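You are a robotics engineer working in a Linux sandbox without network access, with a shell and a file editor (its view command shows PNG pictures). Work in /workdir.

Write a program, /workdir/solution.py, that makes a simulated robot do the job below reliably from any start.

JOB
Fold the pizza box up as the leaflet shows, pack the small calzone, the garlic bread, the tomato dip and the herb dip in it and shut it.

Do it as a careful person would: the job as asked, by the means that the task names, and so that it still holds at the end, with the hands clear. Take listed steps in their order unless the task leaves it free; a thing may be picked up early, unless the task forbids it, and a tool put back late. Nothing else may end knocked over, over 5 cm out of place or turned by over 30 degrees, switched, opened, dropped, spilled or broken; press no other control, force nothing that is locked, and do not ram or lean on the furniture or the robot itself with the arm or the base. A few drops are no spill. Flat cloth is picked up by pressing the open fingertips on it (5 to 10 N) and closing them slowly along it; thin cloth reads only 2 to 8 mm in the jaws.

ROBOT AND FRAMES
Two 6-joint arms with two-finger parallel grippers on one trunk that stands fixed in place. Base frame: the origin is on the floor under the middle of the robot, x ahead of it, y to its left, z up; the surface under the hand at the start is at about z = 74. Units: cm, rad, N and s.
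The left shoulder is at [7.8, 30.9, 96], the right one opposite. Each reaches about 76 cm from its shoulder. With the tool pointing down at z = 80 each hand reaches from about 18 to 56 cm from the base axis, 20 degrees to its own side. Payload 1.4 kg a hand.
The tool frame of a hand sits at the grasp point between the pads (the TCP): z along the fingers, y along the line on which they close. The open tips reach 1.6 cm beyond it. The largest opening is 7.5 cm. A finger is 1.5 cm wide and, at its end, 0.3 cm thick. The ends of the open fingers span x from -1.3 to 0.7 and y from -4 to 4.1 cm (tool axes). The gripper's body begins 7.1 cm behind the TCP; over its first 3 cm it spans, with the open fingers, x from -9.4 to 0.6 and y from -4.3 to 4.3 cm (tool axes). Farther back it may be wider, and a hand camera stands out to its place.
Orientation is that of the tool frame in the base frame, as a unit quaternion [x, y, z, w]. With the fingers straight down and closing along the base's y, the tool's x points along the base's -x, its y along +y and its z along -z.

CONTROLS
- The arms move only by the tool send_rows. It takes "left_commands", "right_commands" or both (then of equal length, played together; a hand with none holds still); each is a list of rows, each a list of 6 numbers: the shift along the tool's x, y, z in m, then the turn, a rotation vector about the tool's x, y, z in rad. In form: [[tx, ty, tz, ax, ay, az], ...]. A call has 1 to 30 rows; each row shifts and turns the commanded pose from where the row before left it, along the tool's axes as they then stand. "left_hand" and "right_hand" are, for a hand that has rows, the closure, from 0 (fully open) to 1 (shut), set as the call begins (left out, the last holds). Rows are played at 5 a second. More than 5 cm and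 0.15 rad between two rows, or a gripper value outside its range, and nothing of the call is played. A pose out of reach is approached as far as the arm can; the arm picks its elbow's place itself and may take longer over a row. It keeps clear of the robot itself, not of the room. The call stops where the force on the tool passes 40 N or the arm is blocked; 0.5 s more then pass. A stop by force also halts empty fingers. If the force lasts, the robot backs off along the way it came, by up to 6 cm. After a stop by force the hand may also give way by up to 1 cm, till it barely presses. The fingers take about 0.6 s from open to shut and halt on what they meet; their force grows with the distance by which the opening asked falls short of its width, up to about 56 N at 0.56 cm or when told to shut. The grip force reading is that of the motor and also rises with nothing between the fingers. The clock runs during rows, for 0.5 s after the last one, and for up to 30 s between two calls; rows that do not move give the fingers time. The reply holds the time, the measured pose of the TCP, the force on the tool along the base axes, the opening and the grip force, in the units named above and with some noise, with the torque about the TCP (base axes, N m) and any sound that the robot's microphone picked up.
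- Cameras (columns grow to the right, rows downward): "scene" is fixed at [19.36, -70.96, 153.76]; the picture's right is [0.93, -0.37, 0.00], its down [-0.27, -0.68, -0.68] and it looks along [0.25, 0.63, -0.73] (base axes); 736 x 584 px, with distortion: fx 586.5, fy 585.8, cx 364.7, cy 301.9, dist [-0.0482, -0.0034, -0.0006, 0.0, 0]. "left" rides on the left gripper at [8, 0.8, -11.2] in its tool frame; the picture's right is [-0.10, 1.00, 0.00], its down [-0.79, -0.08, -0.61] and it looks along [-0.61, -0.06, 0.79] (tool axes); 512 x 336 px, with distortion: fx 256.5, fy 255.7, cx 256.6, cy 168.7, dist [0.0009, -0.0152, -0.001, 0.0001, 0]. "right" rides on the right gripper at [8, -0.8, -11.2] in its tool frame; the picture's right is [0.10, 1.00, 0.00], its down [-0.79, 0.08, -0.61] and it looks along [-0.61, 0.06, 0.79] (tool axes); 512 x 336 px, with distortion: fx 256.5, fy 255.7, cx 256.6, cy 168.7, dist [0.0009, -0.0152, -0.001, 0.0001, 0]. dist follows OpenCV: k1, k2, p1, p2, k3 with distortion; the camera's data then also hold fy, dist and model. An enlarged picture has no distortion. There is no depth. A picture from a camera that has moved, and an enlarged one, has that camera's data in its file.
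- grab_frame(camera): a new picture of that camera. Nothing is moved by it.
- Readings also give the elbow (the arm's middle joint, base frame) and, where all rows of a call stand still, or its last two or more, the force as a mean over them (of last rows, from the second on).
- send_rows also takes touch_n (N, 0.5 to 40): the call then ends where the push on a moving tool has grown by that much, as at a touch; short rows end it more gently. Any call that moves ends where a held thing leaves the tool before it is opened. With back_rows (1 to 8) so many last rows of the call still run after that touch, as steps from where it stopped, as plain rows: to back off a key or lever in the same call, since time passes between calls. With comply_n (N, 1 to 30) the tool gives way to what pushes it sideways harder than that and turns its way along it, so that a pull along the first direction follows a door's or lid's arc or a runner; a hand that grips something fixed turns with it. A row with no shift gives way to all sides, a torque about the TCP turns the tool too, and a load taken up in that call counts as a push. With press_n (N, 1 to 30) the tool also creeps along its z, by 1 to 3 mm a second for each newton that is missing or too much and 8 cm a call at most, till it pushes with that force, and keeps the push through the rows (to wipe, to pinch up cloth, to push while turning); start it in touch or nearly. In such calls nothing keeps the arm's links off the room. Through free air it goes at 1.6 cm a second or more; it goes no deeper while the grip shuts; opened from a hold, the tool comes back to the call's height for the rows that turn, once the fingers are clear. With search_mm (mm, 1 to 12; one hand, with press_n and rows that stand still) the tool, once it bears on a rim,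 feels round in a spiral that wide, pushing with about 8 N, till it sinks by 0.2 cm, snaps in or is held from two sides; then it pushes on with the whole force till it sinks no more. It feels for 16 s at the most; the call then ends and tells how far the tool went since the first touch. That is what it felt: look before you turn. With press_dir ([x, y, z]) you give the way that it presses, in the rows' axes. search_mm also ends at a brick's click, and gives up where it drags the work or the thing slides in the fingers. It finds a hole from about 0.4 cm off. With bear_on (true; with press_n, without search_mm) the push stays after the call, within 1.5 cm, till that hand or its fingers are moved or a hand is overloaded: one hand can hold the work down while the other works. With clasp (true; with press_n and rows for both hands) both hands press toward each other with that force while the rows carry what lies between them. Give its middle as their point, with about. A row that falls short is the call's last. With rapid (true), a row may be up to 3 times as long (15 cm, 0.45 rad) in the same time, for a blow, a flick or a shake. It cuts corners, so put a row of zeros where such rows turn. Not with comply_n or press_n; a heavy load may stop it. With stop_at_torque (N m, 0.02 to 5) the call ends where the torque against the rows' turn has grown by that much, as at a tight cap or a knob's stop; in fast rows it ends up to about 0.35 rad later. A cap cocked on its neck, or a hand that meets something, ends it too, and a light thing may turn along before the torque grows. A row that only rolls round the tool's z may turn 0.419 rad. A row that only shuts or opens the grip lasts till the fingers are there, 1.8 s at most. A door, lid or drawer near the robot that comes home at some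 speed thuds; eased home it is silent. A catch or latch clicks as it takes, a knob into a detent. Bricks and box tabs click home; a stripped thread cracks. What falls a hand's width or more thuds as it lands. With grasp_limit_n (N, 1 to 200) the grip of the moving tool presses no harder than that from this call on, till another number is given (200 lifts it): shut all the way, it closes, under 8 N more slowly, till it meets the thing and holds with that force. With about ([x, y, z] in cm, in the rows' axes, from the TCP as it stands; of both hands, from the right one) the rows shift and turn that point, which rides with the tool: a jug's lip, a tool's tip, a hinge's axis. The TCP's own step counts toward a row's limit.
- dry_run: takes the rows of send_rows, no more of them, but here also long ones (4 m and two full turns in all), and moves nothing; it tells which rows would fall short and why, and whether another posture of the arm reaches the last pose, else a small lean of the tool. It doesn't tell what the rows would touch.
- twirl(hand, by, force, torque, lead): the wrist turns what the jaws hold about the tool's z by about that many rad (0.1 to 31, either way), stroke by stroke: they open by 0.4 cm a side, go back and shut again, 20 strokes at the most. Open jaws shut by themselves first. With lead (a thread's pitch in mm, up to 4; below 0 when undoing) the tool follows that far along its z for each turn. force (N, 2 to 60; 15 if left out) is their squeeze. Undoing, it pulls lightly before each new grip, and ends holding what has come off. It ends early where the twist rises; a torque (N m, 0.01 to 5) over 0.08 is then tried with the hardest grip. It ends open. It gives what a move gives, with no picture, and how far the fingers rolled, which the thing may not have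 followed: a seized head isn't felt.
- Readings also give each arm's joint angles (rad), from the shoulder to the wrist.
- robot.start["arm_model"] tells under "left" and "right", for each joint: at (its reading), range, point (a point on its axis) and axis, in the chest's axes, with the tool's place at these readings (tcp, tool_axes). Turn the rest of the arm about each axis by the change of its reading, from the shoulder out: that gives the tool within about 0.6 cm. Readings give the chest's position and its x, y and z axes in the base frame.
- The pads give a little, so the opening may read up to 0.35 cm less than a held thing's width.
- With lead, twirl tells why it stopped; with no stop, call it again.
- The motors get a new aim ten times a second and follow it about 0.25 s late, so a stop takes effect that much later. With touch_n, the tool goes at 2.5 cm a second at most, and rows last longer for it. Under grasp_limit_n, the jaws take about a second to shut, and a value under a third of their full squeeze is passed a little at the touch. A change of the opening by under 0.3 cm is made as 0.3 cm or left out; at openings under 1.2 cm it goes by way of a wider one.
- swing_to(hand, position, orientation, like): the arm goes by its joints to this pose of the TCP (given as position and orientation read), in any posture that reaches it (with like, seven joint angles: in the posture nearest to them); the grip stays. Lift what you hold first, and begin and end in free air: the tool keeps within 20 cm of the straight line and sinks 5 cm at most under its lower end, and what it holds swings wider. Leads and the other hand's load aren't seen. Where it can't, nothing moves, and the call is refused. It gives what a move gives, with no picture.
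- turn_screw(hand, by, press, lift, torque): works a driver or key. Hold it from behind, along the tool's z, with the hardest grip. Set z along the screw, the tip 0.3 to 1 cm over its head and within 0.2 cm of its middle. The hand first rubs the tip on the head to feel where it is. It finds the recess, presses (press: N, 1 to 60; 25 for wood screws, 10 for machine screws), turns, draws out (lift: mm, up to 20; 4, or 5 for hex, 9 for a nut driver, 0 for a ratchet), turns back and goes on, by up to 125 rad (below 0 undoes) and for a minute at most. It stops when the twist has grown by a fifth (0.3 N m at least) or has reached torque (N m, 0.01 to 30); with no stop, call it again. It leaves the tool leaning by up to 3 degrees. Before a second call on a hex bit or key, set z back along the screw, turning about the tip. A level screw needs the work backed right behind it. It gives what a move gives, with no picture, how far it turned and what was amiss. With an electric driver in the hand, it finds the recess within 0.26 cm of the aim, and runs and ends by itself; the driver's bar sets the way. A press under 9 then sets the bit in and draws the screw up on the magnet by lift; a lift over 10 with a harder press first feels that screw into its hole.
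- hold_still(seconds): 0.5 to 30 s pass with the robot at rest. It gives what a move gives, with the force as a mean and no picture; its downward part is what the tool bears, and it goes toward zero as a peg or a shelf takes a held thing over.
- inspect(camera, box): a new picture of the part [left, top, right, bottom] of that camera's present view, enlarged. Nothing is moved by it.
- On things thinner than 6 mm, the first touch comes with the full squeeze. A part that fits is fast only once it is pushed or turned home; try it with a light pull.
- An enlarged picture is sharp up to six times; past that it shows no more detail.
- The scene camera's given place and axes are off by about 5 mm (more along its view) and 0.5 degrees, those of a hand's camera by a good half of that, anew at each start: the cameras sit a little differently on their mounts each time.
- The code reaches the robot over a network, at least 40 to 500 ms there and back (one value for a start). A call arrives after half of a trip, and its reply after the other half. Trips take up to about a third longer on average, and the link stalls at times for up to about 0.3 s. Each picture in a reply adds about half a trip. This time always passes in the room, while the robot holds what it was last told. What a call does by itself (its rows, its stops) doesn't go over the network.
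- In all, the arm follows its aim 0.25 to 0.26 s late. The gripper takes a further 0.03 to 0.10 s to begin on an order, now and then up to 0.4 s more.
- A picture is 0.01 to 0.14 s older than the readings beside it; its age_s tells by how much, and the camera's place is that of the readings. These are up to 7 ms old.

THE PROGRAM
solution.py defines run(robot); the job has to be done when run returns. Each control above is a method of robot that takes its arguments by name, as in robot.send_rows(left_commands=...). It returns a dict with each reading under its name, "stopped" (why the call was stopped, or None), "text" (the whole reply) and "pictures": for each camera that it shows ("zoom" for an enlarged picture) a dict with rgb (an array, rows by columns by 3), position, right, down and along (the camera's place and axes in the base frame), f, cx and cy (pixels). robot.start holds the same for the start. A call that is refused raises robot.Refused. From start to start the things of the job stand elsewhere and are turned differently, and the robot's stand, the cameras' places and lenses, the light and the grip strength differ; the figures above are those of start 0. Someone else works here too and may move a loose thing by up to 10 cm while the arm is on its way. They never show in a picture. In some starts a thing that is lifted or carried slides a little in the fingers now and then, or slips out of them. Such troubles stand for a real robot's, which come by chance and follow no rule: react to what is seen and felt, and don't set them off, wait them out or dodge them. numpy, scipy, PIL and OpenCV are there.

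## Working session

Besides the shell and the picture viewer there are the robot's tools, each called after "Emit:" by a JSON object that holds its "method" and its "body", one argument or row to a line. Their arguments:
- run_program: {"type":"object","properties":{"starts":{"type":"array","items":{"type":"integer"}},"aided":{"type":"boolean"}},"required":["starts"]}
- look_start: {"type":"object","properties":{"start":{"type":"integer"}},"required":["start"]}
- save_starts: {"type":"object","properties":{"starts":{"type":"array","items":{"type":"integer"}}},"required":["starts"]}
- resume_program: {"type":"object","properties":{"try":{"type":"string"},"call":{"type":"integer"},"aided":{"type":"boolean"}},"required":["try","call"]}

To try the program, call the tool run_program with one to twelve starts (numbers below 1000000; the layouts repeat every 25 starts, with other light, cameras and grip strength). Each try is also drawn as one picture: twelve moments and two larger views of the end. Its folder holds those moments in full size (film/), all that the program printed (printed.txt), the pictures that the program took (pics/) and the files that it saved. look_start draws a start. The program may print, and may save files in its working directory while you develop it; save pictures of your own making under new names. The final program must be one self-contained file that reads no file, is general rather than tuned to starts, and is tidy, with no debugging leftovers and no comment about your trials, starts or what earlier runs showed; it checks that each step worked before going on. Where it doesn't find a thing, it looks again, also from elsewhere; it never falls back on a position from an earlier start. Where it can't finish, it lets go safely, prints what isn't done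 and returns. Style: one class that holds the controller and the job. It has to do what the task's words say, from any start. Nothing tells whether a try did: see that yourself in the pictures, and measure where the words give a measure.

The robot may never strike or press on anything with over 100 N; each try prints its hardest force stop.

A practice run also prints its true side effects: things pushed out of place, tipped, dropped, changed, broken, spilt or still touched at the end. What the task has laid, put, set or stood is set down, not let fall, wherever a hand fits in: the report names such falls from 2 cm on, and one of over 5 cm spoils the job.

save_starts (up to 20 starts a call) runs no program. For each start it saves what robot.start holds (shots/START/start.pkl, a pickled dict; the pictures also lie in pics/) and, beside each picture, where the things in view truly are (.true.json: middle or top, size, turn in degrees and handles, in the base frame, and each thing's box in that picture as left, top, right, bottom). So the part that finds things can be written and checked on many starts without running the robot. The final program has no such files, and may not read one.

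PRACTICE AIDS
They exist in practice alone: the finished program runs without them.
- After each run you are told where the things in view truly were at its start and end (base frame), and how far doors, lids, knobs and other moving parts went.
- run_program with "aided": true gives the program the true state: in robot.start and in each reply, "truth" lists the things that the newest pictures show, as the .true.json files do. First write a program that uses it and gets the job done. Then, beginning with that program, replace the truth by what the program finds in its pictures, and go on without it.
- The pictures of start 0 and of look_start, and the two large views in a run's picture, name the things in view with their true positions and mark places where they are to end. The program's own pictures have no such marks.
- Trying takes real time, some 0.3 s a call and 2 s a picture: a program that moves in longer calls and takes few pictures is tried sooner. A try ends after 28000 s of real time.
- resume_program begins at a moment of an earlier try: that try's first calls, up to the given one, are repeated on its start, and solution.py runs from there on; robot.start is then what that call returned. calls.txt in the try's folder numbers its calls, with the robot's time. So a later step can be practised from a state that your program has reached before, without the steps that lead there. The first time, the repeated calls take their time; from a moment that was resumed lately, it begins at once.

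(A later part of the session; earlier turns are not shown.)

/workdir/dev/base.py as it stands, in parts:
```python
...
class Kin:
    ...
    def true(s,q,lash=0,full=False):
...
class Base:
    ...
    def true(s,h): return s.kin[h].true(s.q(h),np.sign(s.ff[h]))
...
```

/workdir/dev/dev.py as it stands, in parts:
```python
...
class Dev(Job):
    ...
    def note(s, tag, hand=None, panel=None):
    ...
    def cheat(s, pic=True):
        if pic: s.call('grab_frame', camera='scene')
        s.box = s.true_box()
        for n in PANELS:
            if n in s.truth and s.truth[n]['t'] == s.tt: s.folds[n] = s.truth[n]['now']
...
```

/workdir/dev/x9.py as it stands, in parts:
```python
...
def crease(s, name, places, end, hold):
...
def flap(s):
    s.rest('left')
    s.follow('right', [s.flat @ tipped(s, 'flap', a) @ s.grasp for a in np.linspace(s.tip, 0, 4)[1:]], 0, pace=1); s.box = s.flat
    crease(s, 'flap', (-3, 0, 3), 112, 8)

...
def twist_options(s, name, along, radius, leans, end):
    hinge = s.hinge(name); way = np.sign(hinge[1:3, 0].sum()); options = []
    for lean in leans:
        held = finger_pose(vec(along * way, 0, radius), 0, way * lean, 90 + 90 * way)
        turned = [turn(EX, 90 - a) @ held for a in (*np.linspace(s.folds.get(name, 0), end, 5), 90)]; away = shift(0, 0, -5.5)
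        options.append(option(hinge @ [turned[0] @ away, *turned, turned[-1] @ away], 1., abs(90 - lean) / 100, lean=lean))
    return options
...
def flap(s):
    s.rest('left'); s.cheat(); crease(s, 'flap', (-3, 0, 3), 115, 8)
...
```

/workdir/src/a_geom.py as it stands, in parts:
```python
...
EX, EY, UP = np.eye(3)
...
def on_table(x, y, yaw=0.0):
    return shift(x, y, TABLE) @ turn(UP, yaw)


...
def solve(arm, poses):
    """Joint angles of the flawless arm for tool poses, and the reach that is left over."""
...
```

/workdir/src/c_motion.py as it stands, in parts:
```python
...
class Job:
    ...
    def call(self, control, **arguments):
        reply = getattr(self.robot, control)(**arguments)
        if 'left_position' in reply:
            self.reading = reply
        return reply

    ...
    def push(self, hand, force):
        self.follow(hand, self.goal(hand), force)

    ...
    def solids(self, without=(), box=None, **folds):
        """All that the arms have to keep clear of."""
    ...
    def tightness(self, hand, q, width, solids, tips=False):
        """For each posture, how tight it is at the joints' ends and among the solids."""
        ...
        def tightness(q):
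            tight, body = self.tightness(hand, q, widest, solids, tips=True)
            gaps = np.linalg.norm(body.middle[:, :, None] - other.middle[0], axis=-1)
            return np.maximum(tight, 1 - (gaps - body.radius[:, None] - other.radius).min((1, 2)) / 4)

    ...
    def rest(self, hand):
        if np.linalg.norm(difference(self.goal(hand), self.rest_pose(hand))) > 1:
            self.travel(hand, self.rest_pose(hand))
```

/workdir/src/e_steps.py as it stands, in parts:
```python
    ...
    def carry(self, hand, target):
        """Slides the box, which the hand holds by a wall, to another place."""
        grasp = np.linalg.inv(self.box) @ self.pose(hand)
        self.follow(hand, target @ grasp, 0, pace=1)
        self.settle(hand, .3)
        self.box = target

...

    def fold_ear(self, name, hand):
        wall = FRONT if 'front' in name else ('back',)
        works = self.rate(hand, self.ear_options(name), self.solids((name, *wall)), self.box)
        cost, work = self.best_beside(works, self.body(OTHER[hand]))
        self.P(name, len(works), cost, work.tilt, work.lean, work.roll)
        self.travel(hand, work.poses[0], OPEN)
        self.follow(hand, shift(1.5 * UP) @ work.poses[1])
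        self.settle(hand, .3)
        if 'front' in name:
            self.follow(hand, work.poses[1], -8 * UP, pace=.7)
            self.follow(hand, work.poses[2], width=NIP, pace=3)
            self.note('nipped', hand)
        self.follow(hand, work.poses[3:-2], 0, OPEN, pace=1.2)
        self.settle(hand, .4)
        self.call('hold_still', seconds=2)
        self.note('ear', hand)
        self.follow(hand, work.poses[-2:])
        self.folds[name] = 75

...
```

```bash
cd /workdir && for f in dev/dev.py dev/build.py dev/dry.py dev/r.sh dev/x4.py dev/x6.py dev/x7.py dev/x8.py; do echo "#### $f"; cat $f; done
```

```text
#### dev/dev.py

import pickle, base64, time, traceback
np.set_printoptions(precision=2, suppress=True, linewidth=200)
TRUE_NAME = {'front wall': 'front', 'wall top': 'top', 'inner wall': 'inner', 'back wall': 'back', 'lid flap': 'flap',
             'left lid wing': 'left wing', 'right lid wing': 'right wing'}
def short(n): return ''.join(w[0] for w in n.split()) if ' ' in n else n[:2]
SENT = []
class Dev(Job):
    def __init__(s, robot):
        s.f = open('log.txt', 'w'); s.pics = []; s.truth = {}; s.marks = {}; s.calls = 0; s.shown = {}; s.done = []
        if STATE:
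            s.__dict__.update(pickle.loads(base64.b64decode(STATE))); s.robot = robot; s.shown = {}
        else:
            Job.__init__(s, robot); s.keys = set(robot.start); s.take(robot.start)
            s.scene = {k: v for k, v in robot.start['pictures']['scene'].items() if k != 'rgb'}
    def P(s, *a): print(*a, file=s.f, flush=True)
    def take(s, r):
        for t in r.get('truth', []):
            n = t['name'].replace('pizza box ', ''); s.truth[TRUE_NAME.get(n, n)] = dict(t, t=s.calls)
        if 'truth' in r: s.tt = s.calls
    def call(s, control, **a):
        r = Job.call(s, control, **a); s.calls += 1; s.take(r)
        if r.get('pictures'): s.pics.append((s.calls, r['pictures'], {h: s.joints(h) for h in HANDS}, dict(s.truth)))
        if control != 'dry_run':
            for k in r:
                if k not in s.keys and not any(w in k for w in ('allow a turn', 'mean force', 'taken', 'times')): s.P('!!', s.calls, k, r[k])
        elif 'fall short' in r['text']: s.P('DRY', r['text'][:400])
        return r
    def mark(s, name):
        s.done.append(name)
        s.marks[name] = pickle.dumps({k: v for k, v in s.__dict__.items() if k not in ('f', 'pics', 'marks', 'robot')})
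        s.P('== %s: call %d, %.0f s' % (name, s.calls, s.reading['time_s']))
    def note(s, tag, hand=None, panel=None):
        out = [tag]
        if hand:
            B = np.linalg.inv(s.box); p = apply(B @ s.pose(hand), TIP * UP); g = apply(B @ s.goal(hand), TIP * UP)
            out += [hand[0], p.round(1), 'e', (p - g).round(1), 'F', (B[:3, :3] @ s.reading[hand + '_wrist_force']).round(0), 'w%.2f' % s.reading[hand + '_grip_width']]
        if panel in s.truth: out.append('z%.1f' % (s.truth[panel]['centre'][2] - 74))
        for n, t in s.truth.items():
            v = '%.0f' % (t['now'] + .01) if 'now' in t else '%s/%.0f/%.0f' % (t['centre'], t['yaw'], t['tilt']) if n == 'pizza box' else '0'
            v = '0' if v == '-0' else v
            if s.shown.get(n, '0') != v: out.append('%s=%s' % (short(n), v)); s.shown[n] = v
        s.P(*[' '.join(str(o).split()) for o in out])
    def send(s, aims, **k):
        Job.send(s, aims, **k)
        for h in aims: a = s.arms[h]; SENT.append((s.calls, h, [f.name for f in traceback.extract_stack()[-4:-1]], np.array(aims[h]), a.goal, a.lead, a.trim, a.force, s.joints(h), s.reading[h + '_wrist_force'], s.reading[h + '_grip_width']))
    def travel(s, hand, *a, **k):
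        Job.travel(s, hand, *a, **k); e = 1000 * (s.joints(hand) - s.arms[hand].goal)
        if abs(e).max() > 25: s.P('travel miss', hand, e.round())
    def choose(s, what, holds, works):
        t = time.time(); h, w = Job.choose(s, what, holds, works)
        s.P('plan', what, len(holds), len(works), 'hold %.1f work %.1f crowd %.2f' % (h.cost, w.cost, crowding(h.body, w.body)))
        return h, w
    def zoom(s, P=(0, 0, 3), size=40):
        p = s.scene; d = apply(s.box, P) - p['position']; z = d @ p['along']
        u = p['f'] * (d @ p['right']) / z + p['cx']; v = p['f'] * (d @ p['down']) / z + p['cy']; w = p['f'] * size / z / 2
        s.call('inspect', camera='scene', box=[int(max(0, u - w)), int(max(0, v - w * .8)), int(min(736, u + w)), int(min(584, v + w * .8))])
    def true_box(s):
        t = s.truth; c = np.array(t['pizza box']['centre']); now = t['pizza box']['t']
        L = {'left side': (-9.65, 0), 'right side': (9.65, 0), 'front': (0, -10.18), 'back': (0, 10.17)}
        z = sum(complex(*(np.array(t[n]['pivot']) - c)[:2]) * complex(*v).conjugate() for n, v in L.items() if n in t and t[n]['t'] == now)
        return on_table(c[0], c[1], np.degrees(np.angle(z + 100 * np.exp(1j * np.radians(t['pizza box']['yaw'])))))
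    def cheat(s, pic=True):
        if pic: s.call('grab_frame', camera='scene')
        s.box = s.true_box()
        for n in PANELS:
            if n in s.truth and s.truth[n]['t'] == s.tt: s.folds[n] = s.truth[n]['now']
    def use_cal(s, CAL):
        for h in HANDS:
            a = s.arms[h]; x = np.array(CAL[h])
            refs = [EX, UP, a.point[2] - a.point[1], a.point[3] - a.point[2], a.axis[3], a.axis[4]]
            for i in range(6):
                ax = a.axis[i]; u = unit(refs[i] - ax * (ax @ refs[i])); F = np.array([u, np.cross(ax, u), ax]).T
                a.flaws[i] = shift(F @ x[6 * i:6 * i + 3]) @ spin(F @ x[6 * i + 3:6 * i + 6], a.point[i])
            a.sag = x[36:40]
def run(robot):
    s = Dev(robot)
    try:
        for step in STEPS:
            if step.__name__ not in s.done: step(s); s.mark(step.__name__)
    except Exception:
        s.P(traceback.format_exc()[-900:]); s.call('grab_frame', camera='scene'); s.note('end')
    finally:
        pickle.dump(SENT, open('sent.pkl', 'wb')); pickle.dump(s.marks, open('marks.pkl', 'wb')); pickle.dump(s.pics, open('pics.pkl', 'wb'))
#### dev/build.py
# usage: build.py exp.py [run mark]
import sys,glob,pickle,base64
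src=''.join(open(f).read() for f in sorted(glob.glob('/workdir/src/[a-y]_*.py')))
state=''
if len(sys.argv)>2:
    d=glob.glob('/workdir/runs/%s*'%sys.argv[2])[0];m=pickle.load(open(d+'/marks.pkl','rb'))[sys.argv[3]]
    state=base64.b64encode(m).decode();print(d,'call',pickle.loads(m)['calls'])
open('/workdir/solution.py','w').write(src+'\nSTATE=%r\n'%state+open('/workdir/dev/dev.py').read()+open('/workdir/dev/cal_0.py').readline()+open(sys.argv[1]).read())
#### dev/dry.py
# kinematic dry run of the built solution.py (no physics)
import os,pickle,sys
exec(open('/workdir/solution.py').read())
os.chdir('/workdir/tmp')
def send(s,aims,**k):
    for h in aims:
        q=np.zeros(7); q[JOINTS]=s.arms[h].goal; s.reading[h+'_joint angles']=q; s.reading[h+'_grip_width']=max(.27,s.arms[h].width)
        s.reading['time_s']+=(.2*len(aims[h])+.9)/len(aims)
Dev.send=send; Dev.call=lambda s,*a,**k:{}; Dev.note=lambda s,*a,**k:None; Dev.P=lambda s,*a:print(*a)
_c=Dev.cheat; Dev.cheat=lambda s,pic=True: _c(s,False) if s.box is None else None
R=SimpleNamespace(start=pickle.load(open('/workdir/shots/0/start.pkl','rb')))
if __name__=='__main__' and len(sys.argv)<2: run(R)
#### dev/r.sh
#!/bin/bash
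cd /workdir; d=$(ls -d runs/* | tail -1); grep -v '^ *[~^]*$' $d/log.txt; tail -1 $d/calls.txt; dev/last.sh ${1:-4} ${2:-400} $3 >/dev/null
#### dev/x4.py
def begin(s):
    s.use_cal(CAL); s.cheat(False); s.front_hand, s.rear_hand = 'right', 'left'; s.table_edge = 25.5
    s.things['leaflet'] = block(on_table(64.4, -7, -3) @ turn(EY, 20), (0, -22, 0), (3, 22, 35))
    for n, size in (('tomato dip', (2.5, 2.5, 3)), ('herb dip', (2.5, 2.5, 3)), ('small calzone', (5.2, 2.7, 4)), ('garlic bread', (5.2, 2.3, 3.4))):
        t = s.truth[n]; s.things[n] = block(on_table(*t['centre'][:2], t['yaw']), (-size[0], -size[1], 0), size)
    s.rest('left'); s.rest('right')
def front(s):
    s.raise_front(); s.cheat()
    s.carry('right', on_table(39, -9, 10)); s.cheat(); s.note('carried', 'right')
def sides(s):
    for name, lift in (('right side', 40), ('left side', 20)):
        ways = s.rate('left', s.crease_options(name, (-5, 0, 5), lift, 80), s.solids(PANELS), s.box)
        cost, w = s.best_beside(ways, s.body('right')); s.P('---', name, len(ways), cost, w.along, w.tilt, w.lean)
        s.crease(name, w); s.folds[name] = 50; s.rest('left'); s.cheat(); s.note('seen')
def flat(s):
    s.let_go('right', 9); s.cheat(); s.note('let go')
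    hold = s.rate('right', s.flatten_options(), s.solids(FRONT), s.box)[0]
    s.travel(hold.hand, hold.poses[0], 0); s.follow(hold.hand, hold.poses[1:], pace=1.2); s.push('right', -8 * UP); s.note('flat', 'right')
    s.lift_off(hold); s.folds['front'] = 15; s.rest('right'); s.cheat(); s.note('seen')
def over(s):
    for name in ('right side', 'left side'):
        ways = sorted([w for h in HANDS for w in s.rate(h, s.crease_options(name, (-5, 0, 5)), s.solids([n for n in PANELS if n.startswith(name[:4])]), s.box)], key=lambda w: w.cost)
        w = ways[0]; s.P('---', name, len(ways), w.hand, w.cost, w.along, w.tilt, w.lean)
        s.crease(name, w); s.folds[name] = 83; s.rest(w.hand); s.cheat(); s.note('seen')
STEPS = [begin, front, sides, flat, over]
#### dev/x6.py
def side(s, name, to):
    hand = 'left'
    ways = s.rate(hand, s.overbend_options(name, (-6, -3, 0) if name[0] == 'l' else (0, 3, 6)), s.solids([n for n in PANELS if n.startswith(name[:4])]), s.box)
    work = ways[0]; s.P('---', name, len(ways), work.cost, work.along, work.lean)
    s.travel(hand, work.poses[0], OPEN)
    s.follow(hand, work.poses[1])
    s.settle(hand, .3)
    s.grip(hand, 0, rows=3)
    s.note('shut', hand)
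    s.follow(hand, work.poses[2:5], -3 * UP)
    s.call('hold_still', seconds=15)
    s.note('over', hand)
    s.follow(hand, work.poses[5:7], 0)
    if to is not None: s.carry(hand, to)
    s.push(hand, -8 * UP); s.cheat(); s.note('held', hand)
    s.fold_ear(name.replace('side', 'front ear'), 'right')
    s.release(hand, 4); s.follow(hand, shift(5 * UP) @ s.goal(hand)); s.rest('right'); s.rest('left'); s.cheat(); s.note('seen')
def over1(s):
    t = s.truth['serving board']; s.things['board'] = block(on_table(*t['centre'][:2], t['yaw']), (-5.8, -13.5, 0), (5.8, 13.5, 1))
    side(s, 'left side', on_table(39, -3, 22))
def over2(s): side(s, 'right side', None)
def ears(s):
    names = ('left back ear', 'right back ear')
    hold, work = s.choose('ears', s.rate('right', s.press_options([(0, -4)]), s.solids(), s.box), s.rate('left', s.ear_options(names[0]), s.solids((names[0], 'back')), s.box))
    s.press(hold)
    for n in names: s.fold_ear(n, 'left')
    s.lift_off(hold); s.rest('left'); s.rest('right'); s.zoom(); s.cheat(False); s.note('seen')
def front2(s):
    hand = 'right'
    hold, work = s.choose('the front wall', s.rate('left', s.press_options(itertools.product((-2, 0, 2), (1, 4))), s.solids(), s.box), s.rate(hand, s.raise_options(), s.solids(FRONT + ('left front ear', 'right front ear')), s.box))
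    s.press(hold); inward = s.box[:3, 1]
    over, planted, at_edge = work.poses[:3]
    s.travel(hand, shift(-1.5 * inward) @ over, work.width)
    s.follow(hand, shift(-1.5 * inward + .5 * UP) @ planted); s.settle(hand)
    s.follow(hand, shift(.5 * UP + .5 * inward) @ at_edge, 5 * inward, pace=.5)
    s.follow(hand, work.poses[3:6], 5 * inward, pace=.8); s.note('lifted', hand)
    s.follow(hand, work.poses[6:-1], 2 * inward); s.note('upright', hand)
    s.grip(hand, 0, rows=3); s.follow(hand, work.poses[-1], 0)
    H = s.box @ s.hinge('front')
    s.follow(hand, H @ turn(EX, -14) @ np.linalg.inv(H) @ work.poses[-1]); s.call('hold_still', seconds=5); s.note('pinched', hand)
    s.let_go(hand, 9); s.zoom(); s.cheat(False); s.note('seen')
def roll(s):
    hand = 'right'
    cost, work = s.best_beside(s.rate(hand, s.roll_options(), s.solids(FRONT + ('left front ear', 'right front ear')), s.box), s.body('left')); s.P(cost)
    s.travel(hand, work.poses[0], work.width)
    forces = [s.box[:3, :3] @ (0, y, z) for *_, y, z in ROLL]
    for rows in ([1, 2, 3, 4], [5], [6], [7], [8], [9], [10], [11]):
        s.follow(hand, work.poses[rows], [forces[k] for k in rows], ROLL[rows[0]][3], pace=1)
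        s.note('roll', hand)
        s.call('grab_frame', camera=hand)
    s.grip(hand, 0, 6, grasp_limit_n=25)
    s.note('squeezed', hand); s.call('grab_frame', camera=hand)
    s.let_go('right', 6); s.rest('right'); s.zoom(); s.cheat(False); s.note('seen')
STEPS = [over1, over2, ears, front2, roll]
#### dev/x7.py
R2 = ((-4.5, 12, 20, 5.5, 0, 0), (-4, 8.2, 20, 5.5, 0, 0), (-2.7, 8.2, 20, 5.5, 1, 0), (.8, 8.2, 20, 5.5, 2, -.5), (3.3, 6.8, 15, 5.5, 3, -1.5), (4, 5.1, 10, 5.5, 1.6, -4), (3.8, 2.9, 5, 5.5, .7, -6),
      (3.7, 2.4, 3, 4.2, .7, -5), (3.1, 1.6, 0, 3.3, .7, -4), (2.2, 1.0, 0, 2.3, 1, -2))
def roll2(s):
    hand = 'right'
    H = s.box @ s.hinge('front'); roll = 180 if (np.linalg.inv(H) @ s.goal(hand))[0, 0] > 0 else 0
    poses = np.array([H @ finger_pose(vec(1.5, y, z), tilt, 0, roll, -width) for y, z, tilt, width, _, _ in R2])
    s.travel(hand, poses[0], 5.5)
    forces = [s.box[:3, :3] @ (0, y, z) for *_, y, z in R2]
    for rows in ([1, 2, 3, 4, 5], [6], [7], [8], [9]):
        s.follow(hand, poses[rows], [forces[k] for k in rows], R2[rows[0]][3], pace=1, grasp_limit_n=200)
        s.note('roll', hand)
    s.follow(hand, H @ finger_pose(vec(1.5, .4, 1), 0, 0, roll), 0, 0); s.note('squeezed', hand)
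    s.grip(hand, 0, 6)
    s.note('squeezed', hand); s.call('grab_frame', camera=hand)
    if s.reading['right_grip_width'] > 1.2:
        s.push(hand, 8 * UP); s.note('up', hand)
    s.push(hand, -10 * UP); s.note('down', hand)
    s.let_go('right', 8); s.call('grab_frame', camera=hand); s.rest('right'); s.cheat(); s.note('seen')
STEPS = [roll2]
#### dev/x8.py
def peek(s, hand, target, direction, dist, half=60):
    opts = []
    for yaw, lean in itertools.product(range(0, 360, 20), range(-60, 61, 15)):
        R = turn(UP, yaw) @ finger_pose(0, lean=lean); R[:3, 3] = 0
        d = R[:3, :3] @ unit(vec(-.4, 0, .9))
        opts.append(option([shift(target - dist * d - R[:3, :3] @ (8, 0, -11.2)) @ R], OPEN, 30 * (1 - d @ unit(direction))))
    cost, w = s.best_beside(s.rate(hand, opts, s.solids(), s.box), s.body(OTHER[hand]))
    s.travel(hand, w.poses[0], OPEN); s.call('grab_frame', camera=hand)
    s.call('inspect', camera=hand, box=[256 - half, int(108 - half * .66), 256 + half, int(108 + half * .66)])

def seat3(s):
    hand = 'right'
    def ang(tag): s.P(tag, [s.truth[n]['now'] for n in FRONT], s.reading['right_grip_width'], s.reading['right_finger_force'])
    s.cheat()
    H = s.box @ s.hinge('front'); free = s.solids(FRONT + ('left front ear', 'right front ear'))
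    pin = [option([H @ finger_pose(vec(0, .4, z), 0, lean, roll) for z in (7, 1.6, .5)], 3, lean ** 2 / 200) for roll in (0, 180) for lean in range(-20, 21, 10)]
    w = s.rate(hand, pin, free)[0]
    for f in (8, 13):
        s.travel(hand, w.poses[0], 3); s.follow(hand, w.poses[1]); s.settle(hand); s.note('around', hand)
        s.grip(hand, 0, 8, grasp_limit_n=f); ang('pinched')
        for g in (12, 20, 26, 32):
            s.push(hand, -g * UP); s.note('press %d' % g, hand); ang('')
        s.release(hand, 3); ang('open'); s.follow(hand, w.poses[0])
    opts = [option([H @ shift(0, .6, z) @ turn(UP, yaw) @ finger_pose(0, lean=lean) for z in (8, 5.3)], OPEN, lean ** 2 / 500) for yaw in (90, 270) for lean in (-20, -10, 0, 10, 20)]
    w = s.rate(hand, opts, free)[0]
    s.travel(hand, w.poses[0], OPEN); s.follow(hand, shift(.7 * UP) @ w.poses[1]); s.settle(hand)
    s.follow(hand, w.poses[1], pace=.5)
    for f in (10, 18, 25, 32):
        s.push(hand, -f * UP); s.note('press %d' % f, hand); ang('')
    s.lift_off(w); ang('off')
STEPS = [seat3]
```

```bash
cd /workdir && cat dev/x9.py
```

```text
LID = ('back', 'lid', 'flap', 'left wing', 'right wing')
def tipped(s, name, angle):
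    hinge = PANELS[name].hinge
    move = turn(hinge[:3, 0], -angle, 10 * np.sign(angle) * hinge[:3, 1])
    poses = panel_poses(move, s.folds)
    lowest = min(apply(poses[n], p.corners)[:, 2].min() for n, p in PANELS.items() if n != name)
    return shift(0, 0, max(0, CARD / 2 - lowest)) @ move
def crease_options(s, name, places, lift, drop, end):
    hinge, length = s.hinge(name), PANELS[name].length
    up, down = [np.linalg.inv(hinge) @ tipped(s, name, a) @ hinge for a in (lift, -drop)]
    edge = apply(up, polar(0, 0, length)); options = []
    for along, tilt, lean, roll in itertools.product(places, range(0, 41, 10), range(-30, 31, 15), (0, 180)):
        askew = 90 - tilt - lift
        if askew < 50:
            around = shift(0, 3 * sin(tilt), -3 * cos(tilt)) @ finger_pose(edge + along * EX, tilt, lean, roll, 2.6 * sin(askew) / cos(askew))
            held = finger_pose(vec(along, 0, length - 2.4), 0, lean, roll)
            away = shift(0, 0, -4.5 / cos(lean)); free = turn(EX, 90 - max(.6 * end, 90 - tilt)) @ held
            options.append(option(hinge @ [around @ away, around, turn(EX, tilt) @ held, down @ turn(EX, 90 - end) @ held, free, free @ away], 4., (askew / 35) ** 2 + (lean / 40) ** 2 + (drop / 30) ** 2, tilt=tilt, lean=lean, along=along, lift=lift, drop=drop, held=held))
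    return options
def crease(s, name, places, end, hold):
    hand, other = 'left', 'right'; grasp = np.linalg.inv(s.box) @ s.goal(other); best = (np.inf,)
    for lift, drop in itertools.product((12, 20) if name == 'flap' else (20, 30, 40), (0,) if name == 'flap' else (0, 15, 30, 45)):
        h = s.rate(other, [option([tipped(s, name, a) @ grasp for a in (lift, 0, -drop)])], s.solids(PANELS), s.box)
        best = min(best, s.best_pair(h, s.rate(hand, crease_options(s, name, places, lift, drop, end), s.solids(PANELS), s.box)), key=lambda b: b[0])
    cost, h, w = best; s.P('---', name, cost, h.cost, w.lift, w.drop, w.tilt, w.lean, w.along)
    H = s.hinge(name); shares = np.linspace(0, 1, 12)
    def place(tip, angle): return s.box @ tipped(s, name, tip) @ H @ turn(EX, 90 - angle) @ w.held
    tips = s.box @ np.array([tipped(s, name, w.lift * k) for k in shares])
    s.together({other: tips @ grasp}); s.settle(other, .3); s.note('tipped', other, name)
    box, s.box = s.box, tips[-1]
    s.travel(hand, w.poses[0], OPEN); s.box = box
    s.follow(hand, w.poses[1]); s.settle(hand, .3); s.call('grab_frame', camera=hand); s.note('around', hand, name)
    s.P('expected z', apply(tips[-1], PANELS[name].corners).mean(0)[2] - 74)
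    s.grip(hand, 0, rows=3, grasp_limit_n=200); s.note('shut', hand, name)
    way = [place(w.lift * k, 90 - w.tilt - w.lift * k) for k in shares]
    step = difference(way[-1], w.poses[1])
    s.together({other: tips[::-1] @ grasp, hand: [nudge(p, step * k ** 4) for p, k in zip(way, shares)][::-1]}); s.note('down', hand, name)
    ways = {other: np.array([s.box @ tipped(s, name, -w.drop * k) @ grasp for k in shares]), hand: np.array([place(-w.drop * k, (90 - w.tilt) * (1 - k) + end * k) for k in shares])}
    s.together(ways); s.settle(hand, .3); s.call('hold_still', seconds=hold); s.call('grab_frame', camera='scene'); s.note('over', hand, name)
    s.held = w.held; return
    s.together({k: v[::-1][:-1] for k, v in ways.items()} if w.drop else {other: ways[other][:1]})
    s.follow(hand, w.poses[4]); s.release(hand); s.follow(hand, w.poses[5]); s.call('grab_frame', camera=hand); s.note('free', hand, name)
    s.folds[name] = s.truth[name]['now']; s.rest(hand)
def handle(s):
    s.rest('right'); s.cheat()
    H = s.box @ s.hinge('front'); free = s.solids(FRONT + ('left front ear', 'right front ear'))
    w = s.rate('right', [option([H @ finger_pose(vec(0, .35, z), 0, lean, roll) for z in (7, 1.5)], 3, lean ** 2 / 200) for roll in (0, 180) for lean in range(-20, 21, 10)], free)[0]
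    s.travel('right', w.poses[0], 4); s.follow('right', w.poses[1]); s.settle('right'); s.grip('right', 0, 3, grasp_limit_n=200)
    s.carry('right', on_table(40, -12, 13)); s.cheat(); s.note('carried', 'right')

def wing_options(s, name):
    hinge = s.hinge(name); way = np.sign(hinge[0, 3]); options = []
    for lean in (90, 75, 60):
        held = finger_pose(vec(3.2 * way, 0, 2.0), 0, way * lean, 90 + 90 * way)
        turned = [turn(EX, 90 - a) @ held for a in (0, 50, 100, 146, 90)]; away = shift(0, 0, -5.5)
        options.append(option(hinge @ [turned[0] @ away, *turned, turned[-1] @ away], 1., (90 - lean) / 100, lean=lean))
    return options
def wing(s, name, tips=(20, 28, 36, 44)):
    hand, other = 'left', 'right'; best = (np.inf,)
    for a in tips:
        h = s.rate(other, [option([tipped(s, 'flap', a) @ s.grasp], tip=a)], s.solids(PANELS), s.flat)
        best = min(best, s.best_pair(h, s.rate(hand, wing_options(s, name), s.solids(PANELS), s.flat @ tipped(s, 'flap', a))), key=lambda b: b[0])
    cost, h, w = best; s.P('---', name, cost, h.tip, w.lean)
    s.follow(other, [s.flat @ tipped(s, 'flap', a) @ s.grasp for a in np.linspace(s.tip, h.tip, 4)[1:]], -8 * UP, pace=1); s.settle(other, .3)
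    s.tip = h.tip; s.box = s.flat @ tipped(s, 'flap', s.tip)
    s.travel(hand, w.poses[0], OPEN); s.call('grab_frame', camera=hand)
    off = s.truth[name]['pivot'] - (s.box @ s.hinge(name))[:3, 3]; s.P('off', off @ s.box[:3, :3]); off = shift(s.box[:3, 0] * (off @ s.box[:3, 0]))
    s.follow(hand, off @ w.poses[1]); s.settle(hand, .3); s.call('grab_frame', camera=hand); s.note('around', hand)
    s.grip(hand, 0, rows=3, grasp_limit_n=200); s.note('shut', hand)
    s.follow(hand, off @ w.poses[2:5]); s.settle(hand, .3); s.call('grab_frame', camera=hand); s.note('over', hand); s.call('hold_still', seconds=15)
    s.follow(hand, off @ w.poses[5]); s.release(hand, 4); s.follow(hand, off @ w.poses[6]); s.call('grab_frame', camera=hand); s.note('free', hand)
    s.folds[name] = 85
def wing1(s):
    s.flat, s.tip, s.grasp = s.box, 0, np.linalg.inv(s.box) @ s.goal('right')
    wing(s, 'right wing')
def wing2(s): wing(s, 'left wing')
def flap(s):
    s.rest('left')
    s.follow('right', [s.flat @ tipped(s, 'flap', a) @ s.grasp for a in np.linspace(s.tip, 0, 4)[1:]], 0, pace=1); s.box = s.flat
    crease(s, 'flap', (-3, 0, 3), 112, 8)

def chain(s, back, lid, flap):
    return panel_poses(s.box, {'back': back, 'lid': lid})['lid'] @ PANELS['flap'].hinge @ turn(EX, 90 - flap) @ s.held


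def twist_options(s, name, along, radius, leans, end):
    hinge = s.hinge(name); way = np.sign(hinge[1:3, 0].sum()); options = []
    for lean in leans:
        held = finger_pose(vec(along * way, 0, radius), 0, way * lean, 90 + 90 * way)
        turned = [turn(EX, 90 - a) @ held for a in (*np.linspace(s.folds.get(name, 0), end, 5), 90)]; away = shift(0, 0, -5.5)
        options.append(option(hinge @ [turned[0] @ away, *turned, turned[-1] @ away], 1., abs(90 - lean) / 100, lean=lean))
    return options
def back_ears(s):
    s.rest('left')
    s.follow('right', [s.flat @ tipped(s, 'flap', a) @ s.grasp for a in np.linspace(s.tip, 0, 4)[1:]], 0, pace=1); s.box = s.flat; s.cheat(); hand = 'left'
    for name in ('left back ear', 'right back ear'):
        cost, w = s.best_beside(s.rate(hand, twist_options(s, name, -.5, 3.3, (105, 90, 75, 60), 152), s.solids((name, name.split()[0] + ' side')), s.box), s.body('right')); s.P(name, cost, w.lean)
        s.travel(hand, w.poses[0], 4); s.follow(hand, w.poses[1]); s.settle(hand, .3)
        s.grip(hand, 0, rows=3); s.note('shut', hand)
        s.follow(hand, w.poses[2:6]); s.settle(hand, .3); s.call('grab_frame', camera=hand); s.note('over', hand); s.call('hold_still', seconds=15)
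        s.follow(hand, w.poses[6]); s.release(hand, 3); s.follow(hand, w.poses[7]); s.call('grab_frame', camera=hand); s.note('free', hand); s.folds[name] = 90
def flap(s):
    s.rest('left'); s.cheat(); crease(s, 'flap', (-3, 0, 3), 115, 8)
def up2(s):
    s.follow('left', chain(s, 0, 0, 65)); s.push('right', -10 * UP - 7 * s.box[:3, 1])
    for b in (20, 38):
        s.follow('left', chain(s, b, b / 8, 60), s.box[:3, :3] @ vec(0, cos(1.2 * b), sin(1.2 * b)) * 8); s.call('grab_frame', camera='left'); s.note('up %d' % b, 'left')
    s.call('hold_still', seconds=5)
    s.follow('left', chain(s, 20, 0, 60), 0); s.release('left'); s.follow('left', s.goal('left') @ shift(0, 0, -5))
    s.let_go('right', 6); s.cheat(); s.note('seen')
def lid_frame(s, back, lid): return panel_poses(np.eye(4), {'back': back, 'lid': lid})['lid'] @ PANELS['flap'].hinge
def shut1(s):
    s.folds.update(flap=60, back=19, lid=2)
    tops = [option([shift(0, -9.8, z) @ turn(UP, yaw) @ finger_pose(0, lean=lean) for z in (8, 5.4)], OPEN, lean ** 2 / 1500) for yaw in (90, 270) for lean in range(-36, 37, 12)]
    hold = s.rate('right', tops, s.solids(FRONT + ('left front ear', 'right front ear'), back=80, lid=50), s.box)[0]; s.press(hold, 15)
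    ways = []
    for tilt, roll in itertools.product((30, 40, 50), (0, 180)):
        poses = [shift(apply(lid_frame(s, b, l), (0, u, n))) @ turn(UP, 180) @ finger_pose(0, max(tilt, t), 0, roll) for b, l, u, n, t in
                 ((19, 0, -3, -1.5, 50), (19, 0, 1.5, -2.7, 50), (30, 2, 3, -1, 50), (45, 5, 3.5, -.4, 50), (60, 15, 3.5, -.4, 0), (72, 30, 3.5, -.4, 0), (82, 48, 3.5, -.3, 0), (86, 60, 3.5, -.3, 0), (88, 72, 3.5, -.3, 0))]
        ways.append(option(poses, 0, tilt / 100))
    w = s.rate('left', ways, s.solids(LID), s.box)[0]; s.P(w.cost)
    s.travel('left', w.poses[0], 0)
    for rows in ([1, 2, 3], [4, 5], [6], [7], [8]):
        if rows == [7]: s.lift_off(hold); s.folds.update(back=80, lid=50); s.travel('right', shift(-9 * s.box[:3, 1] + 3 * UP) @ s.goal('right'))
        s.follow('left', w.poses[rows], pace=1); s.call('grab_frame', camera='right'); s.note('shut', 'left')
    s.cheat(); s.note('seen')
STEPS = [back_ears, flap, up2, shut1]
```

View /workdir/start0/pics/000_scene.png

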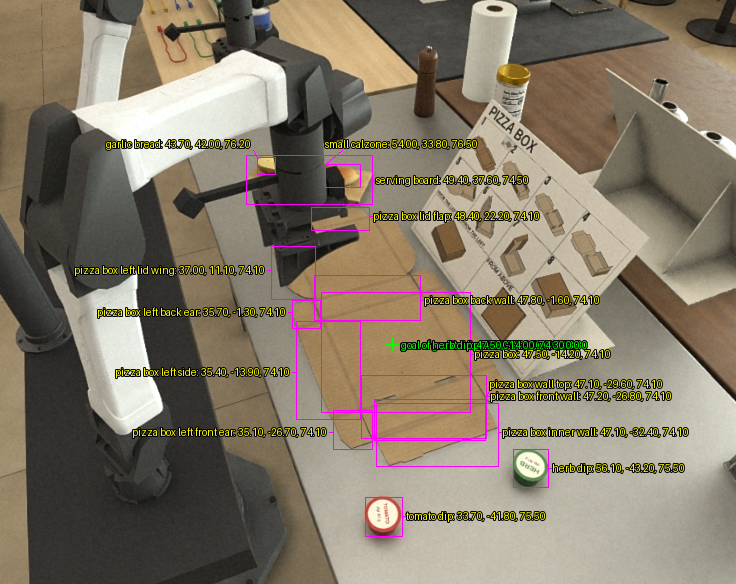

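```bash
cd /workdir && cat runs/053_start0/log.txt | head -50; cat runs/054_start0/log.txt | head -30; cat runs/055_start0/log.txt | head -30; python3 - <<'E'
import json
d=json.load(open('shots/0/pics/000_scene.true.json'))
for t in d if isinstance(d,list) else d.get('things',d): print(str(t)[:260])
E
```

```text
carried r [ -0.2 -10.1 1.5] e [-0.1 0.1 0.1] F [4. 0. 0.] w0.86 pb=[39.6, -11.7, 74.2]/14/0 ls=89 lfe=90 lbe=68 fr=90 to=89 in=92 lw=1 rfe=90 rs=89 rbe=71 rw=1
== handle: call 598, 592 s
--- right wing 0.3445578563734023 44 90
off [-0.08 -1.97 -0.84]
around l [11.2 29.7 0.1] e [0. 0.2 0. ] F [ 1. -1. -0.] w7.49 pb=[40.4, -15.0, 81.1]/14/44 ba=-3 li=-2
shut l [11.1 29.7 0.3] e [0. 0.2 0.2] F [-1. -0. 1.] w0.20 li=0 rw=0
over l [ 7.5 29.7 0.7] e [ 0. 0.2 -0.6] F [5. 2. 3.] w0.31 pb=[40.4, -15.0, 81.2]/14/44 fl=-15 ba=-5 to=88 rw=137
free l [ 9.1 35.1 2.1] e [-0. 0.1 -0. ] F [ 1. -2. -1.] w4.02 pb=[40.5, -15.1, 81.2]/13/44 fl=-4 ba=-3 li=-1 rw=82
== wing1: call 635, 641 s
--- left wing 0.42930753957275736 36 75
travel miss left [-16. -28.   5.  -3.  -7.  -9.]
off [ 0.49 -1.93 -0.55]
around l [-10.7 29.2 -0.2] e [-0. -0.3 -0.3] F [-0. 0. -1.] w7.49 pb=[40.3, -14.1, 80.1]/13/36
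shut l [-10.7 29.1 0.3] e [-0. -0.4 0.2] F [-1. -0. -1.] w0.23 pb=[40.3, -14.0, 80.0]/13/36 li=3
over l [-7. 29.5 1.3] e [ 0. -0. 0.1] F [ 1. -5. 1.] w0.23 pb=[40.2, -13.8, 80.1]/13/36 fl=-18 ba=-1 to=89 lw=144 li=-1
free l [-8.9 35. 3.6] e [-0.2 0.2 0. ] F [-1. -1. -2.] w4.02 pb=[40.2, -13.7, 80.1]/13/36 fl=-7 ba=-2 lw=87
== wing2: call 672, 690 s
--- flap 0.7346938775510203 0.0 20 0 40 0 -3
tipped r [ -0.4 -10.8 1.5] e [-0.3 -0.2 0. ] F [-1. 0. 2.] w0.86 z13.3 pb=[40.0, -12.8, 77.4]/13/19 fl=-6 to=88
around l [ 2.8 33.1 14.8] e [-0.2 0. -0.2] F [ 2. 0. -1.] w7.49 z13.3
expected z 16.088529585425817
shut l [ 2.9 33.1 14.9] e [-0.1 0. -0.1] F [ 1. -0. -0.] w0.23 z14.4 pb=[40.0, -13.0, 77.4]/13/19 fl=35 li=0
down l [ 2.9 35.3 1.8] e [-0.1 -0.3 0.2] F [0. 2. 5.] w0.20 z1.7 pb=[39.8, -12.4, 74.1]/13/0 fl=48 to=89
^^^^^^^^^^^^^^^^^^^^^^^^^^^^^^^^^^^^^^^^^^^
                    for s in steps.values()], 0).astype(int) + 1
                    ^^^^^^^^^^^^^^^^^^^^^^^^^^^^
    return _wrapreduction(a, np.maximum, 'max', axis, None, out,
                          keepdims=keepdims, initial=initial, where=where)
    return ufunc.reduce(obj, axis, dtype, out, **passkwargs)
           ~~~~~~~~~~~~^^^^^^^^^^^^^^^^^^^^^^^^^^^^^^^^^^^^^
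ValueError: setting an array element with a sequence. The requested array has an inhomogeneous shape after 1 dimensions. The detected shape was (2,) + inhomogeneous part.

end
--- flap 0.7346938775510203 0.0 20 0 40 0 -3
tipped r [ -0.4 -10.9 1.5] e [-0.2 -0.2 0.1] F [-2. 1. 1.] w0.86 z13.4 pb=[40.0, -12.8, 77.4]/13/19 ls=89 lfe=90 lbe=68 fl=-6 fr=90 ba=-2 to=88 in=92 lw=87 li=-1 rfe=90 rs=89 rbe=71 rw=82
around l [ 2.9 33. 14.8] e [-0.1 -0. -0.2] F [-0. 0. -2.] w7.49 z13.5
expected z 16.088529585425817
shut l [ 3.2 33. 15. ] e [ 0.2 -0.1 0. ] F [0. 1. 0.] w0.23 z14.5 pb=[40.1, -13.0, 77.4]/13/19 fl=35 in=93 li=0
down l [ 3.2 35.3 1.8] e [ 0.2 -0.2 0.3] F [2. 0. 5.] w0.20 z1.7 pb=[39.8, -12.5, 74.2]/13/0 fl=48 to=89 in=92
over l [ 3.1 33.7 2. ] e [ 0.1 -0. 0.2] F [ 0. -5. 10.] w0.23 z2.0 pb=[39.7, -11.8, 74.2]/12/0 fl=111 ba=0
== flap: call 703, 731 s
up 10 l [ 2.8 34.8 6.8] e [-0.2 0.4 0.1] F [-0. -6. 0.] w0.20 pb=[39.6, -12.0, 74.3]/13/1 fl=61 ba=6 li=4
up 20 l [ 2.8 33.2 11.4] e [-0.2 0.6 -0. ] F [-2. -5. 0.] w0.20 pb=[39.7, -12.0, 74.5]/13/2 fr=91 ba=9 to=90 li=12
up 30 l [ 3. 30.6 15.6] e [ 0. 0.8 -0.1] F [-3. -3. -4.] w0.20 pb=[39.7, -11.9, 74.7]/13/3 lbe=69 fl=62 to=91 li=23
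up 40 l [ 3.4 26.9 19.2] e [ 0.4 0.6 -0.1] F [-4. 1. -4.] w0.20 pb=[39.8, -11.9, 74.8]/12/4 fl=59 li=36
== up1: call 719, 746 s
0.0 [[-0.   -1.    0.  ]
 [-0.97  0.    0.26]
 [-0.26  0.   -0.97]]
ears r [-0.6 9. 0.1] e [-0.6 -0.2 -0.4] F [-0. 0. 23.] w7.49 pb=[39.6, -11.6, 74.1]/13/0 ls=89 lfe=90 lbe=119 fl=79 fr=89 to=87 in=92 lw=87 rfe=90 rs=89 rbe=71 rw=82
up 15 l [ 2.8 34.5 9. ] e [-0.2 0.8 0. ] F [-1. -6. 0.] w0.20 pb=[39.5, -11.5, 74.1]/12/0 lbe=120 fl=61 ba=10 li=7
up 35 l [ 2.8 28.8 17.1] e [-0.2 0.4 -0.2] F [-5. -4. -8.] w0.20 fl=56 ba=12 li=33 rbe=72
up 50 l [11.7 13.2 23.1] e [ 0.6 0.1 -0.4] F [-4. 2. -4.] w0.31 pb=[46.1, -11.2, 74.1]/5/0 lbe=154 fl=1 ba=10 lw=59 li=81 rbe=71
up 58 l [12. 11.5 23.6] e [-0.3 5.4 -2.3] F [ -5. 13. -11.] w0.43 pb=[46.7, -11.2, 74.3]/4/1 lbe=155 fl=2 ba=12 lw=57 rbe=72
seen pb=[42.0, -10.5, 74.2]/22/0 lbe=93 fl=32 ba=0 lw=70 li=37 rbe=71
== up2: call 761, 795 s
Traceback (most recent call last):
  File "solution.py", line 945, in run
    if step.__name__ not in s.done: step(s); s.mark(step.__name__)
                                    ~~~~^^^
  File "solution.py", line 1056, in shut1
    w = s.rate('left', ways, s.solids(LID), s.box)[0]; s.P(w.cost)
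        ~~~~~~~~~~~~~~~~~~~~~~~~~~~~~~~~~~~~~~~~~~^^^
IndexError: list index out of range

end
{'name': 'pizza box', 'centre': [47.5, -14.2, 74.1], 'size': [19.3, 20.3, 0.3], 'yaw': -1.0, 'tilt': 0, 'foot_top_z': [74.0, 74.3], 'box': [321, 292, 470, 412]}
{'name': 'small calzone', 'centre': [54.0, 33.8, 76.5], 'size': [10.4, 5.4, 3.0], 'yaw': 142.0, 'tilt': 0, 'foot_top_z': [75.0, 78.0], 'box': [325, 164, 360, 187]}
{'name': 'pizza box inside', 'top': [47.5, -14.0, 74.3], 'size': [16.6, 16.6], 'yaw': -1.0}
{'name': 'garlic bread', 'centre': [43.7, 42.0, 76.2], 'size': [10.4, 4.5, 2.4], 'yaw': 142.0, 'tilt': 0, 'foot_top_z': [75.0, 77.4], 'box': [257, 157, 275, 174]}
{'name': 'tomato dip', 'centre': [33.7, -41.8, 75.5], 'size': [4.8, 4.7, 2.9], 'yaw': -107.0, 'tilt': 0, 'foot_top_z': [74.0, 76.9], 'box': [365, 497, 402, 536]}
{'name': 'herb dip', 'centre': [56.1, -43.2, 75.5], 'size': [4.8, 4.7, 2.9], 'yaw': 125.0, 'tilt': 0, 'foot_top_z': [74.0, 76.9], 'box': [513, 449, 548, 487]}
{'name': 'serving board', 'centre': [49.4, 37.6, 74.5], 'size': [11.5, 27.0, 1.0], 'yaw': 52.0, 'tilt': 0, 'foot_top_z': [74.0, 75.0], 'box': [246, 155, 372, 204]}
{'name': 'pizza box left side', 'centre': [35.4, -13.9, 74.1], 'moves': 'turns', 'axis': [0.02, 1.0, 0.0], 'pivot': [37.9, -14.0, 74.1], 'now': 0.0, 'shut_open': [90.0, 0.0], 'box': [296, 321, 360, 419]}
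{'name': 'pizza box left front ear', 'centre': [35.1, -26.7, 74.1], 'handles': [[36.0, -29.0, 74.1]], 'moves': 'turns', 'axis': [-1.0, 0.02, 0.0], 'pivot': [35.1, -23.7, 74.1], 'now': -0.0, 'shut_open': [90.0, 0.0], 'box': [333, 410, 372, 449]}
{'name': 'pizza box left back ear', 'centre': [35.7, -1.3, 74.1], 'handles': [[36.7, 0.7, 74.1]], 'moves': 'turns', 'axis': [1.0, -0.02, 0.0], 'pivot': [35.6, -4.1, 74.1], 'now': 0.0, 'shut_open': [90.0, 0.0], 'box': [292, 300, 320, 328]}
{'name': 'pizza box lid flap', 'centre': [48.4, 22.2, 74.1], 'handles': [[48.4, 23.4, 74.1]], 'moves': 'turns', 'axis': [1.0, -0.02, 0.0], 'pivot': [48.3, 20.1, 74.1], 'now': 0.0, 'shut_open': [90.0, 0.0], 'box': [311, 207, 369, 230]}
{'name': 'pizza box front wall', 'centre': [47.2, -26.8, 74.1], 'moves': 'turns', 'axis': [-1.0, 0.02, 0.0], 'pivot': [47.3, -24.4, 74.1], 'now': -0.0, 'shut_open': [90.0, 0.0], 'box': [361, 375, 486, 438]}
{'name': 'pizza box back wall', 'centre': [47.8, -1.6, 74.1], 'moves': 'turns', 'axis': [1.0, -0.02, 0.0], 'pivot': [47.7, -4.0, 74.1], 'now': -0.0, 'shut_open': [90.0, 0.0], 'box': [314, 275, 420, 320]}
{'name': 'pizza box wall top', 'centre': [47.1, -29.6, 74.1], 'moves': 'turns', 'axis': [-1.0, 0.02, 0.0], 'pivot': [47.1, -29.3, 74.1], 'now': -0.0, 'shut_open': [90.0, 0.0], 'box': [374, 399, 485, 440]}
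{'name': 'pizza box inner wall', 'centre': [47.1, -32.4, 74.1], 'handles': [[47.0, -34.0, 74.1]], 'moves': 'turns', 'axis': [-1.0, 0.02, 0.0], 'pivot': [47.1, -29.9, 74.1], 'now': 0.0, 'shut_open': [90.0, 0.0], 'box': [376, 403, 498, 466]}
{'name': 'pizza box left lid wing', 'centre': [37.0, 11.1, 74.1], 'handles': [[35.6, 12.3, 74.1]], 'moves': 'turns', 'axis': [0.02, 1.0, 0.0], 'pivot': [38.9, 10.7, 74.1], 'now': 0.0, 'shut_open': [90.0, 0.0], 'box': [271, 246, 315, 299]}
```

```bash
cd /workdir && python3 - <<'E'
s=open('dev/x9.py').read()
s=s.replace("""s.box = s.flat; s.cheat(); hand = 'left'
    for name in ('left back ear'""","""s.box = s.flat; s.cheat(); hand = 'left'
    s.carry('right', on_table(39, -3, 20)); s.push('right', -8 * UP); s.cheat()
    for name in ('left back ear'""")
s=s.replace("""    s.rest('left'); s.cheat(); crease(s, 'flap', (-3, 0, 3), 115, 8)""","""    s.rest('left'); s.cheat(); s.carry('right', on_table(40, -12, 13)); s.cheat(); crease(s, 'flap', (-3, 0, 3), 115, 8)""")
open('dev/x9.py','w').write(s)
E
python3 dev/build.py dev/x9.py 053 wing2 && python3 dev/dry.py
```

```text
/workdir/runs/053_start0 call 672
Traceback (most recent call last):
  File "<string>", line 947, in run
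  File "<string>", line 1050, in back_ears
AttributeError: 'NoneType' object has no attribute 'lean'
```

```bash
cd /workdir && cat > tmp/t.py <<'E'
import sys; sys.argv=['a','b']
exec(open('/workdir/dev/dry.py').read())
s=Dev(R)
print(s.folds, s.things.keys())
s.folds.update({'left back ear':70,'right back ear':70})
arm=s.arms['left']
for box in [(39,-3,20),(37,-3,20),(39,0,30),(39,-12,13)]:
  s.box=on_table(*box)
  for name in ('left back ear','right back ear'):
    for o in twist_options(s,name,-.5,3.3,(105,90,75,60),152):
        q,sp=solve(arm,s.box@o.poses)
        t,_=s.tightness('left',q,1.,s.solids((name,name.split()[0]+' side')))
        print(box,name,o.lean,'spare %.1f'%sp.min(),'J4',q[:,3].min().round(2),q[:,3].max().round(2),'J6',q[:,5].min().round(2),q[:,5].max().round(2),t.max().round(2))
E
python3 tmp/t.py
```

```text
{'front': 89.6, 'top': 88.5, 'inner': 92.1, 'back': -0.0, 'flap': 0.0, 'left side': 89.1, 'left front ear': 89.6, 'left back ear': 68.0, 'left wing': 85, 'right side': 89.1, 'right front ear': 89.6, 'right back ear': 70.9, 'lid': 0.0, 'right wing': 85} dict_keys(['leaflet', 'tomato dip', 'herb dip', 'small calzone', 'garlic bread', 'board'])
(39, -3, 20) left back ear 105 spare 17.7 J4 0.36 0.8 J6 0.17 1.59 1.8
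(39, -3, 20) left back ear 90 spare 11.8 J4 0.59 0.83 J6 0.16 1.4 0.85
(39, -3, 20) left back ear 75 spare 5.6 J4 0.65 1.19 J6 0.14 1.27 0.94
(39, -3, 20) left back ear 60 spare 0.0 J4 0.76 1.81 J6 0.12 1.12 1.78
(39, -3, 20) right back ear 105 spare 7.5 J4 0.78 1.27 J6 -2.66 -1.16 2.51
(39, -3, 20) right back ear 90 spare 6.0 J4 0.68 0.97 J6 -2.57 -1.08 2.27
(39, -3, 20) right back ear 75 spare 2.9 J4 0.29 1.22 J6 -2.5 -0.98 2.11
(39, -3, 20) right back ear 60 spare -0.5 J4 -0.12 1.68 J6 -2.48 -0.86 2.04
(37, -3, 20) left back ear 105 spare 18.8 J4 0.33 0.8 J6 0.22 1.64 1.8
(37, -3, 20) left back ear 90 spare 13.0 J4 0.56 0.81 J6 0.2 1.44 1.52
(37, -3, 20) left back ear 75 spare 6.9 J4 0.6 1.14 J6 0.18 1.3 0.94
(37, -3, 20) left back ear 60 spare 1.3 J4 0.7 1.62 J6 0.15 1.15 1.78
(37, -3, 20) right back ear 105 spare 9.2 J4 0.72 1.22 J6 -2.64 -1.13 2.45
(37, -3, 20) right back ear 90 spare 7.6 J4 0.64 0.91 J6 -2.54 -1.05 2.19
(37, -3, 20) right back ear 75 spare 4.3 J4 0.27 1.15 J6 -2.47 -0.95 2.02
(37, -3, 20) right back ear 60 spare 0.8 J4 -0.14 1.52 J6 -2.43 -0.83 1.93
(39, 0, 30) left back ear 105 spare 18.6 J4 0.35 0.84 J6 0.33 1.78 1.8
(39, 0, 30) left back ear 90 spare 13.1 J4 0.55 0.8 J6 0.31 1.58 1.1
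(39, 0, 30) left back ear 75 spare 7.1 J4 0.53 1.12 J6 0.27 1.43 0.94
(39, 0, 30) left back ear 60 spare 1.7 J4 0.58 1.58 J6 0.23 1.27 1.78
(39, 0, 30) right back ear 105 spare 11.2 J4 0.64 1.15 J6 -2.55 -1.04 2.21
(39, 0, 30) right back ear 90 spare 9.0 J4 0.61 0.86 J6 -2.42 -0.96 1.9
(39, 0, 30) right back ear 75 spare 5.2 J4 0.27 1.13 J6 -2.33 -0.86 1.69
(39, 0, 30) right back ear 60 spare 1.3 J4 -0.09 1.5 J6 -2.28 -0.75 1.78
(39, -12, 13) left back ear 105 spare 11.4 J4 0.51 0.92 J6 0.15 1.57 1.59
(39, -12, 13) left back ear 90 spare 5.1 J4 0.75 0.99 J6 0.14 1.41 0.57
(39, -12, 13) left back ear 75 spare -1.1 J4 0.82 1.66 J6 0.13 1.3 1.31
(39, -12, 13) left back ear 60 spare -6.7 J4 0.93 1.85 J6 0.11 1.17 1.79
(39, -12, 13) right back ear 105 spare 1.2 J4 1.05 1.57 J6 -2.63 -1.13 2.42
(39, -12, 13) right back ear 90 spare -0.6 J4 0.86 1.45 J6 -2.54 -1.06 2.2
(39, -12, 13) right back ear 75 spare -3.9 J4 0.45 1.56 J6 -2.49 -0.97 2.07
(39, -12, 13) right back ear 60 spare -7.3 J4 0.04 1.68 J6 -2.47 -0.87 2.03
```

```bash
cd /workdir && python3 - <<'E'
s=open('dev/x9.py').read()
a=s.index("    for name in ('left back ear', 'right back ear'):"); b=s.index("def flap(s):\n    s.rest('left'); s.cheat()")
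s=s[:a]+"""    for name in ('left back ear', 'right back ear'):
        s.folds.update({'left wing': 0, 'right wing': 0}); s.fold_ear(name, 'left', 15); s.call('grab_frame', camera='left'); s.note('free')
    s.folds.update({'left wing': 85, 'right wing': 85})
"""+s[b:]
open('dev/x9.py','w').write(s)
s=open('src/e_steps.py').read()
s=s.replace("def fold_ear(self, name, hand):","def fold_ear(self, name, hand, seconds=2):").replace("""        self.call('hold_still', seconds=2)
        self.note('ear', hand)""","""        self.call('hold_still', seconds=seconds)
        self.call('grab_frame', camera=hand)
        self.note('ear', hand)""")
open('src/e_steps.py','w').write(s)
E
python3 dev/build.py dev/x9.py 053 wing2 && python3 dev/dry.py
```

```text
/workdir/runs/053_start0 call 672
left back ear 5 2.623674353881493 -16 -30 0
right back ear 6 0.9225000000000001 0 40 180
== back_ears: call 672, 722 s
--- flap 0.7346938775510203 0.0 20 0 40 0 -3
expected z 16.088529585425817
== flap: call 672, 746 s
== up2: call 672, 768 s
Traceback (most recent call last):
  File "<string>", line 948, in run
  File "<string>", line 1072, in shut1
IndexError: list index out of range
```

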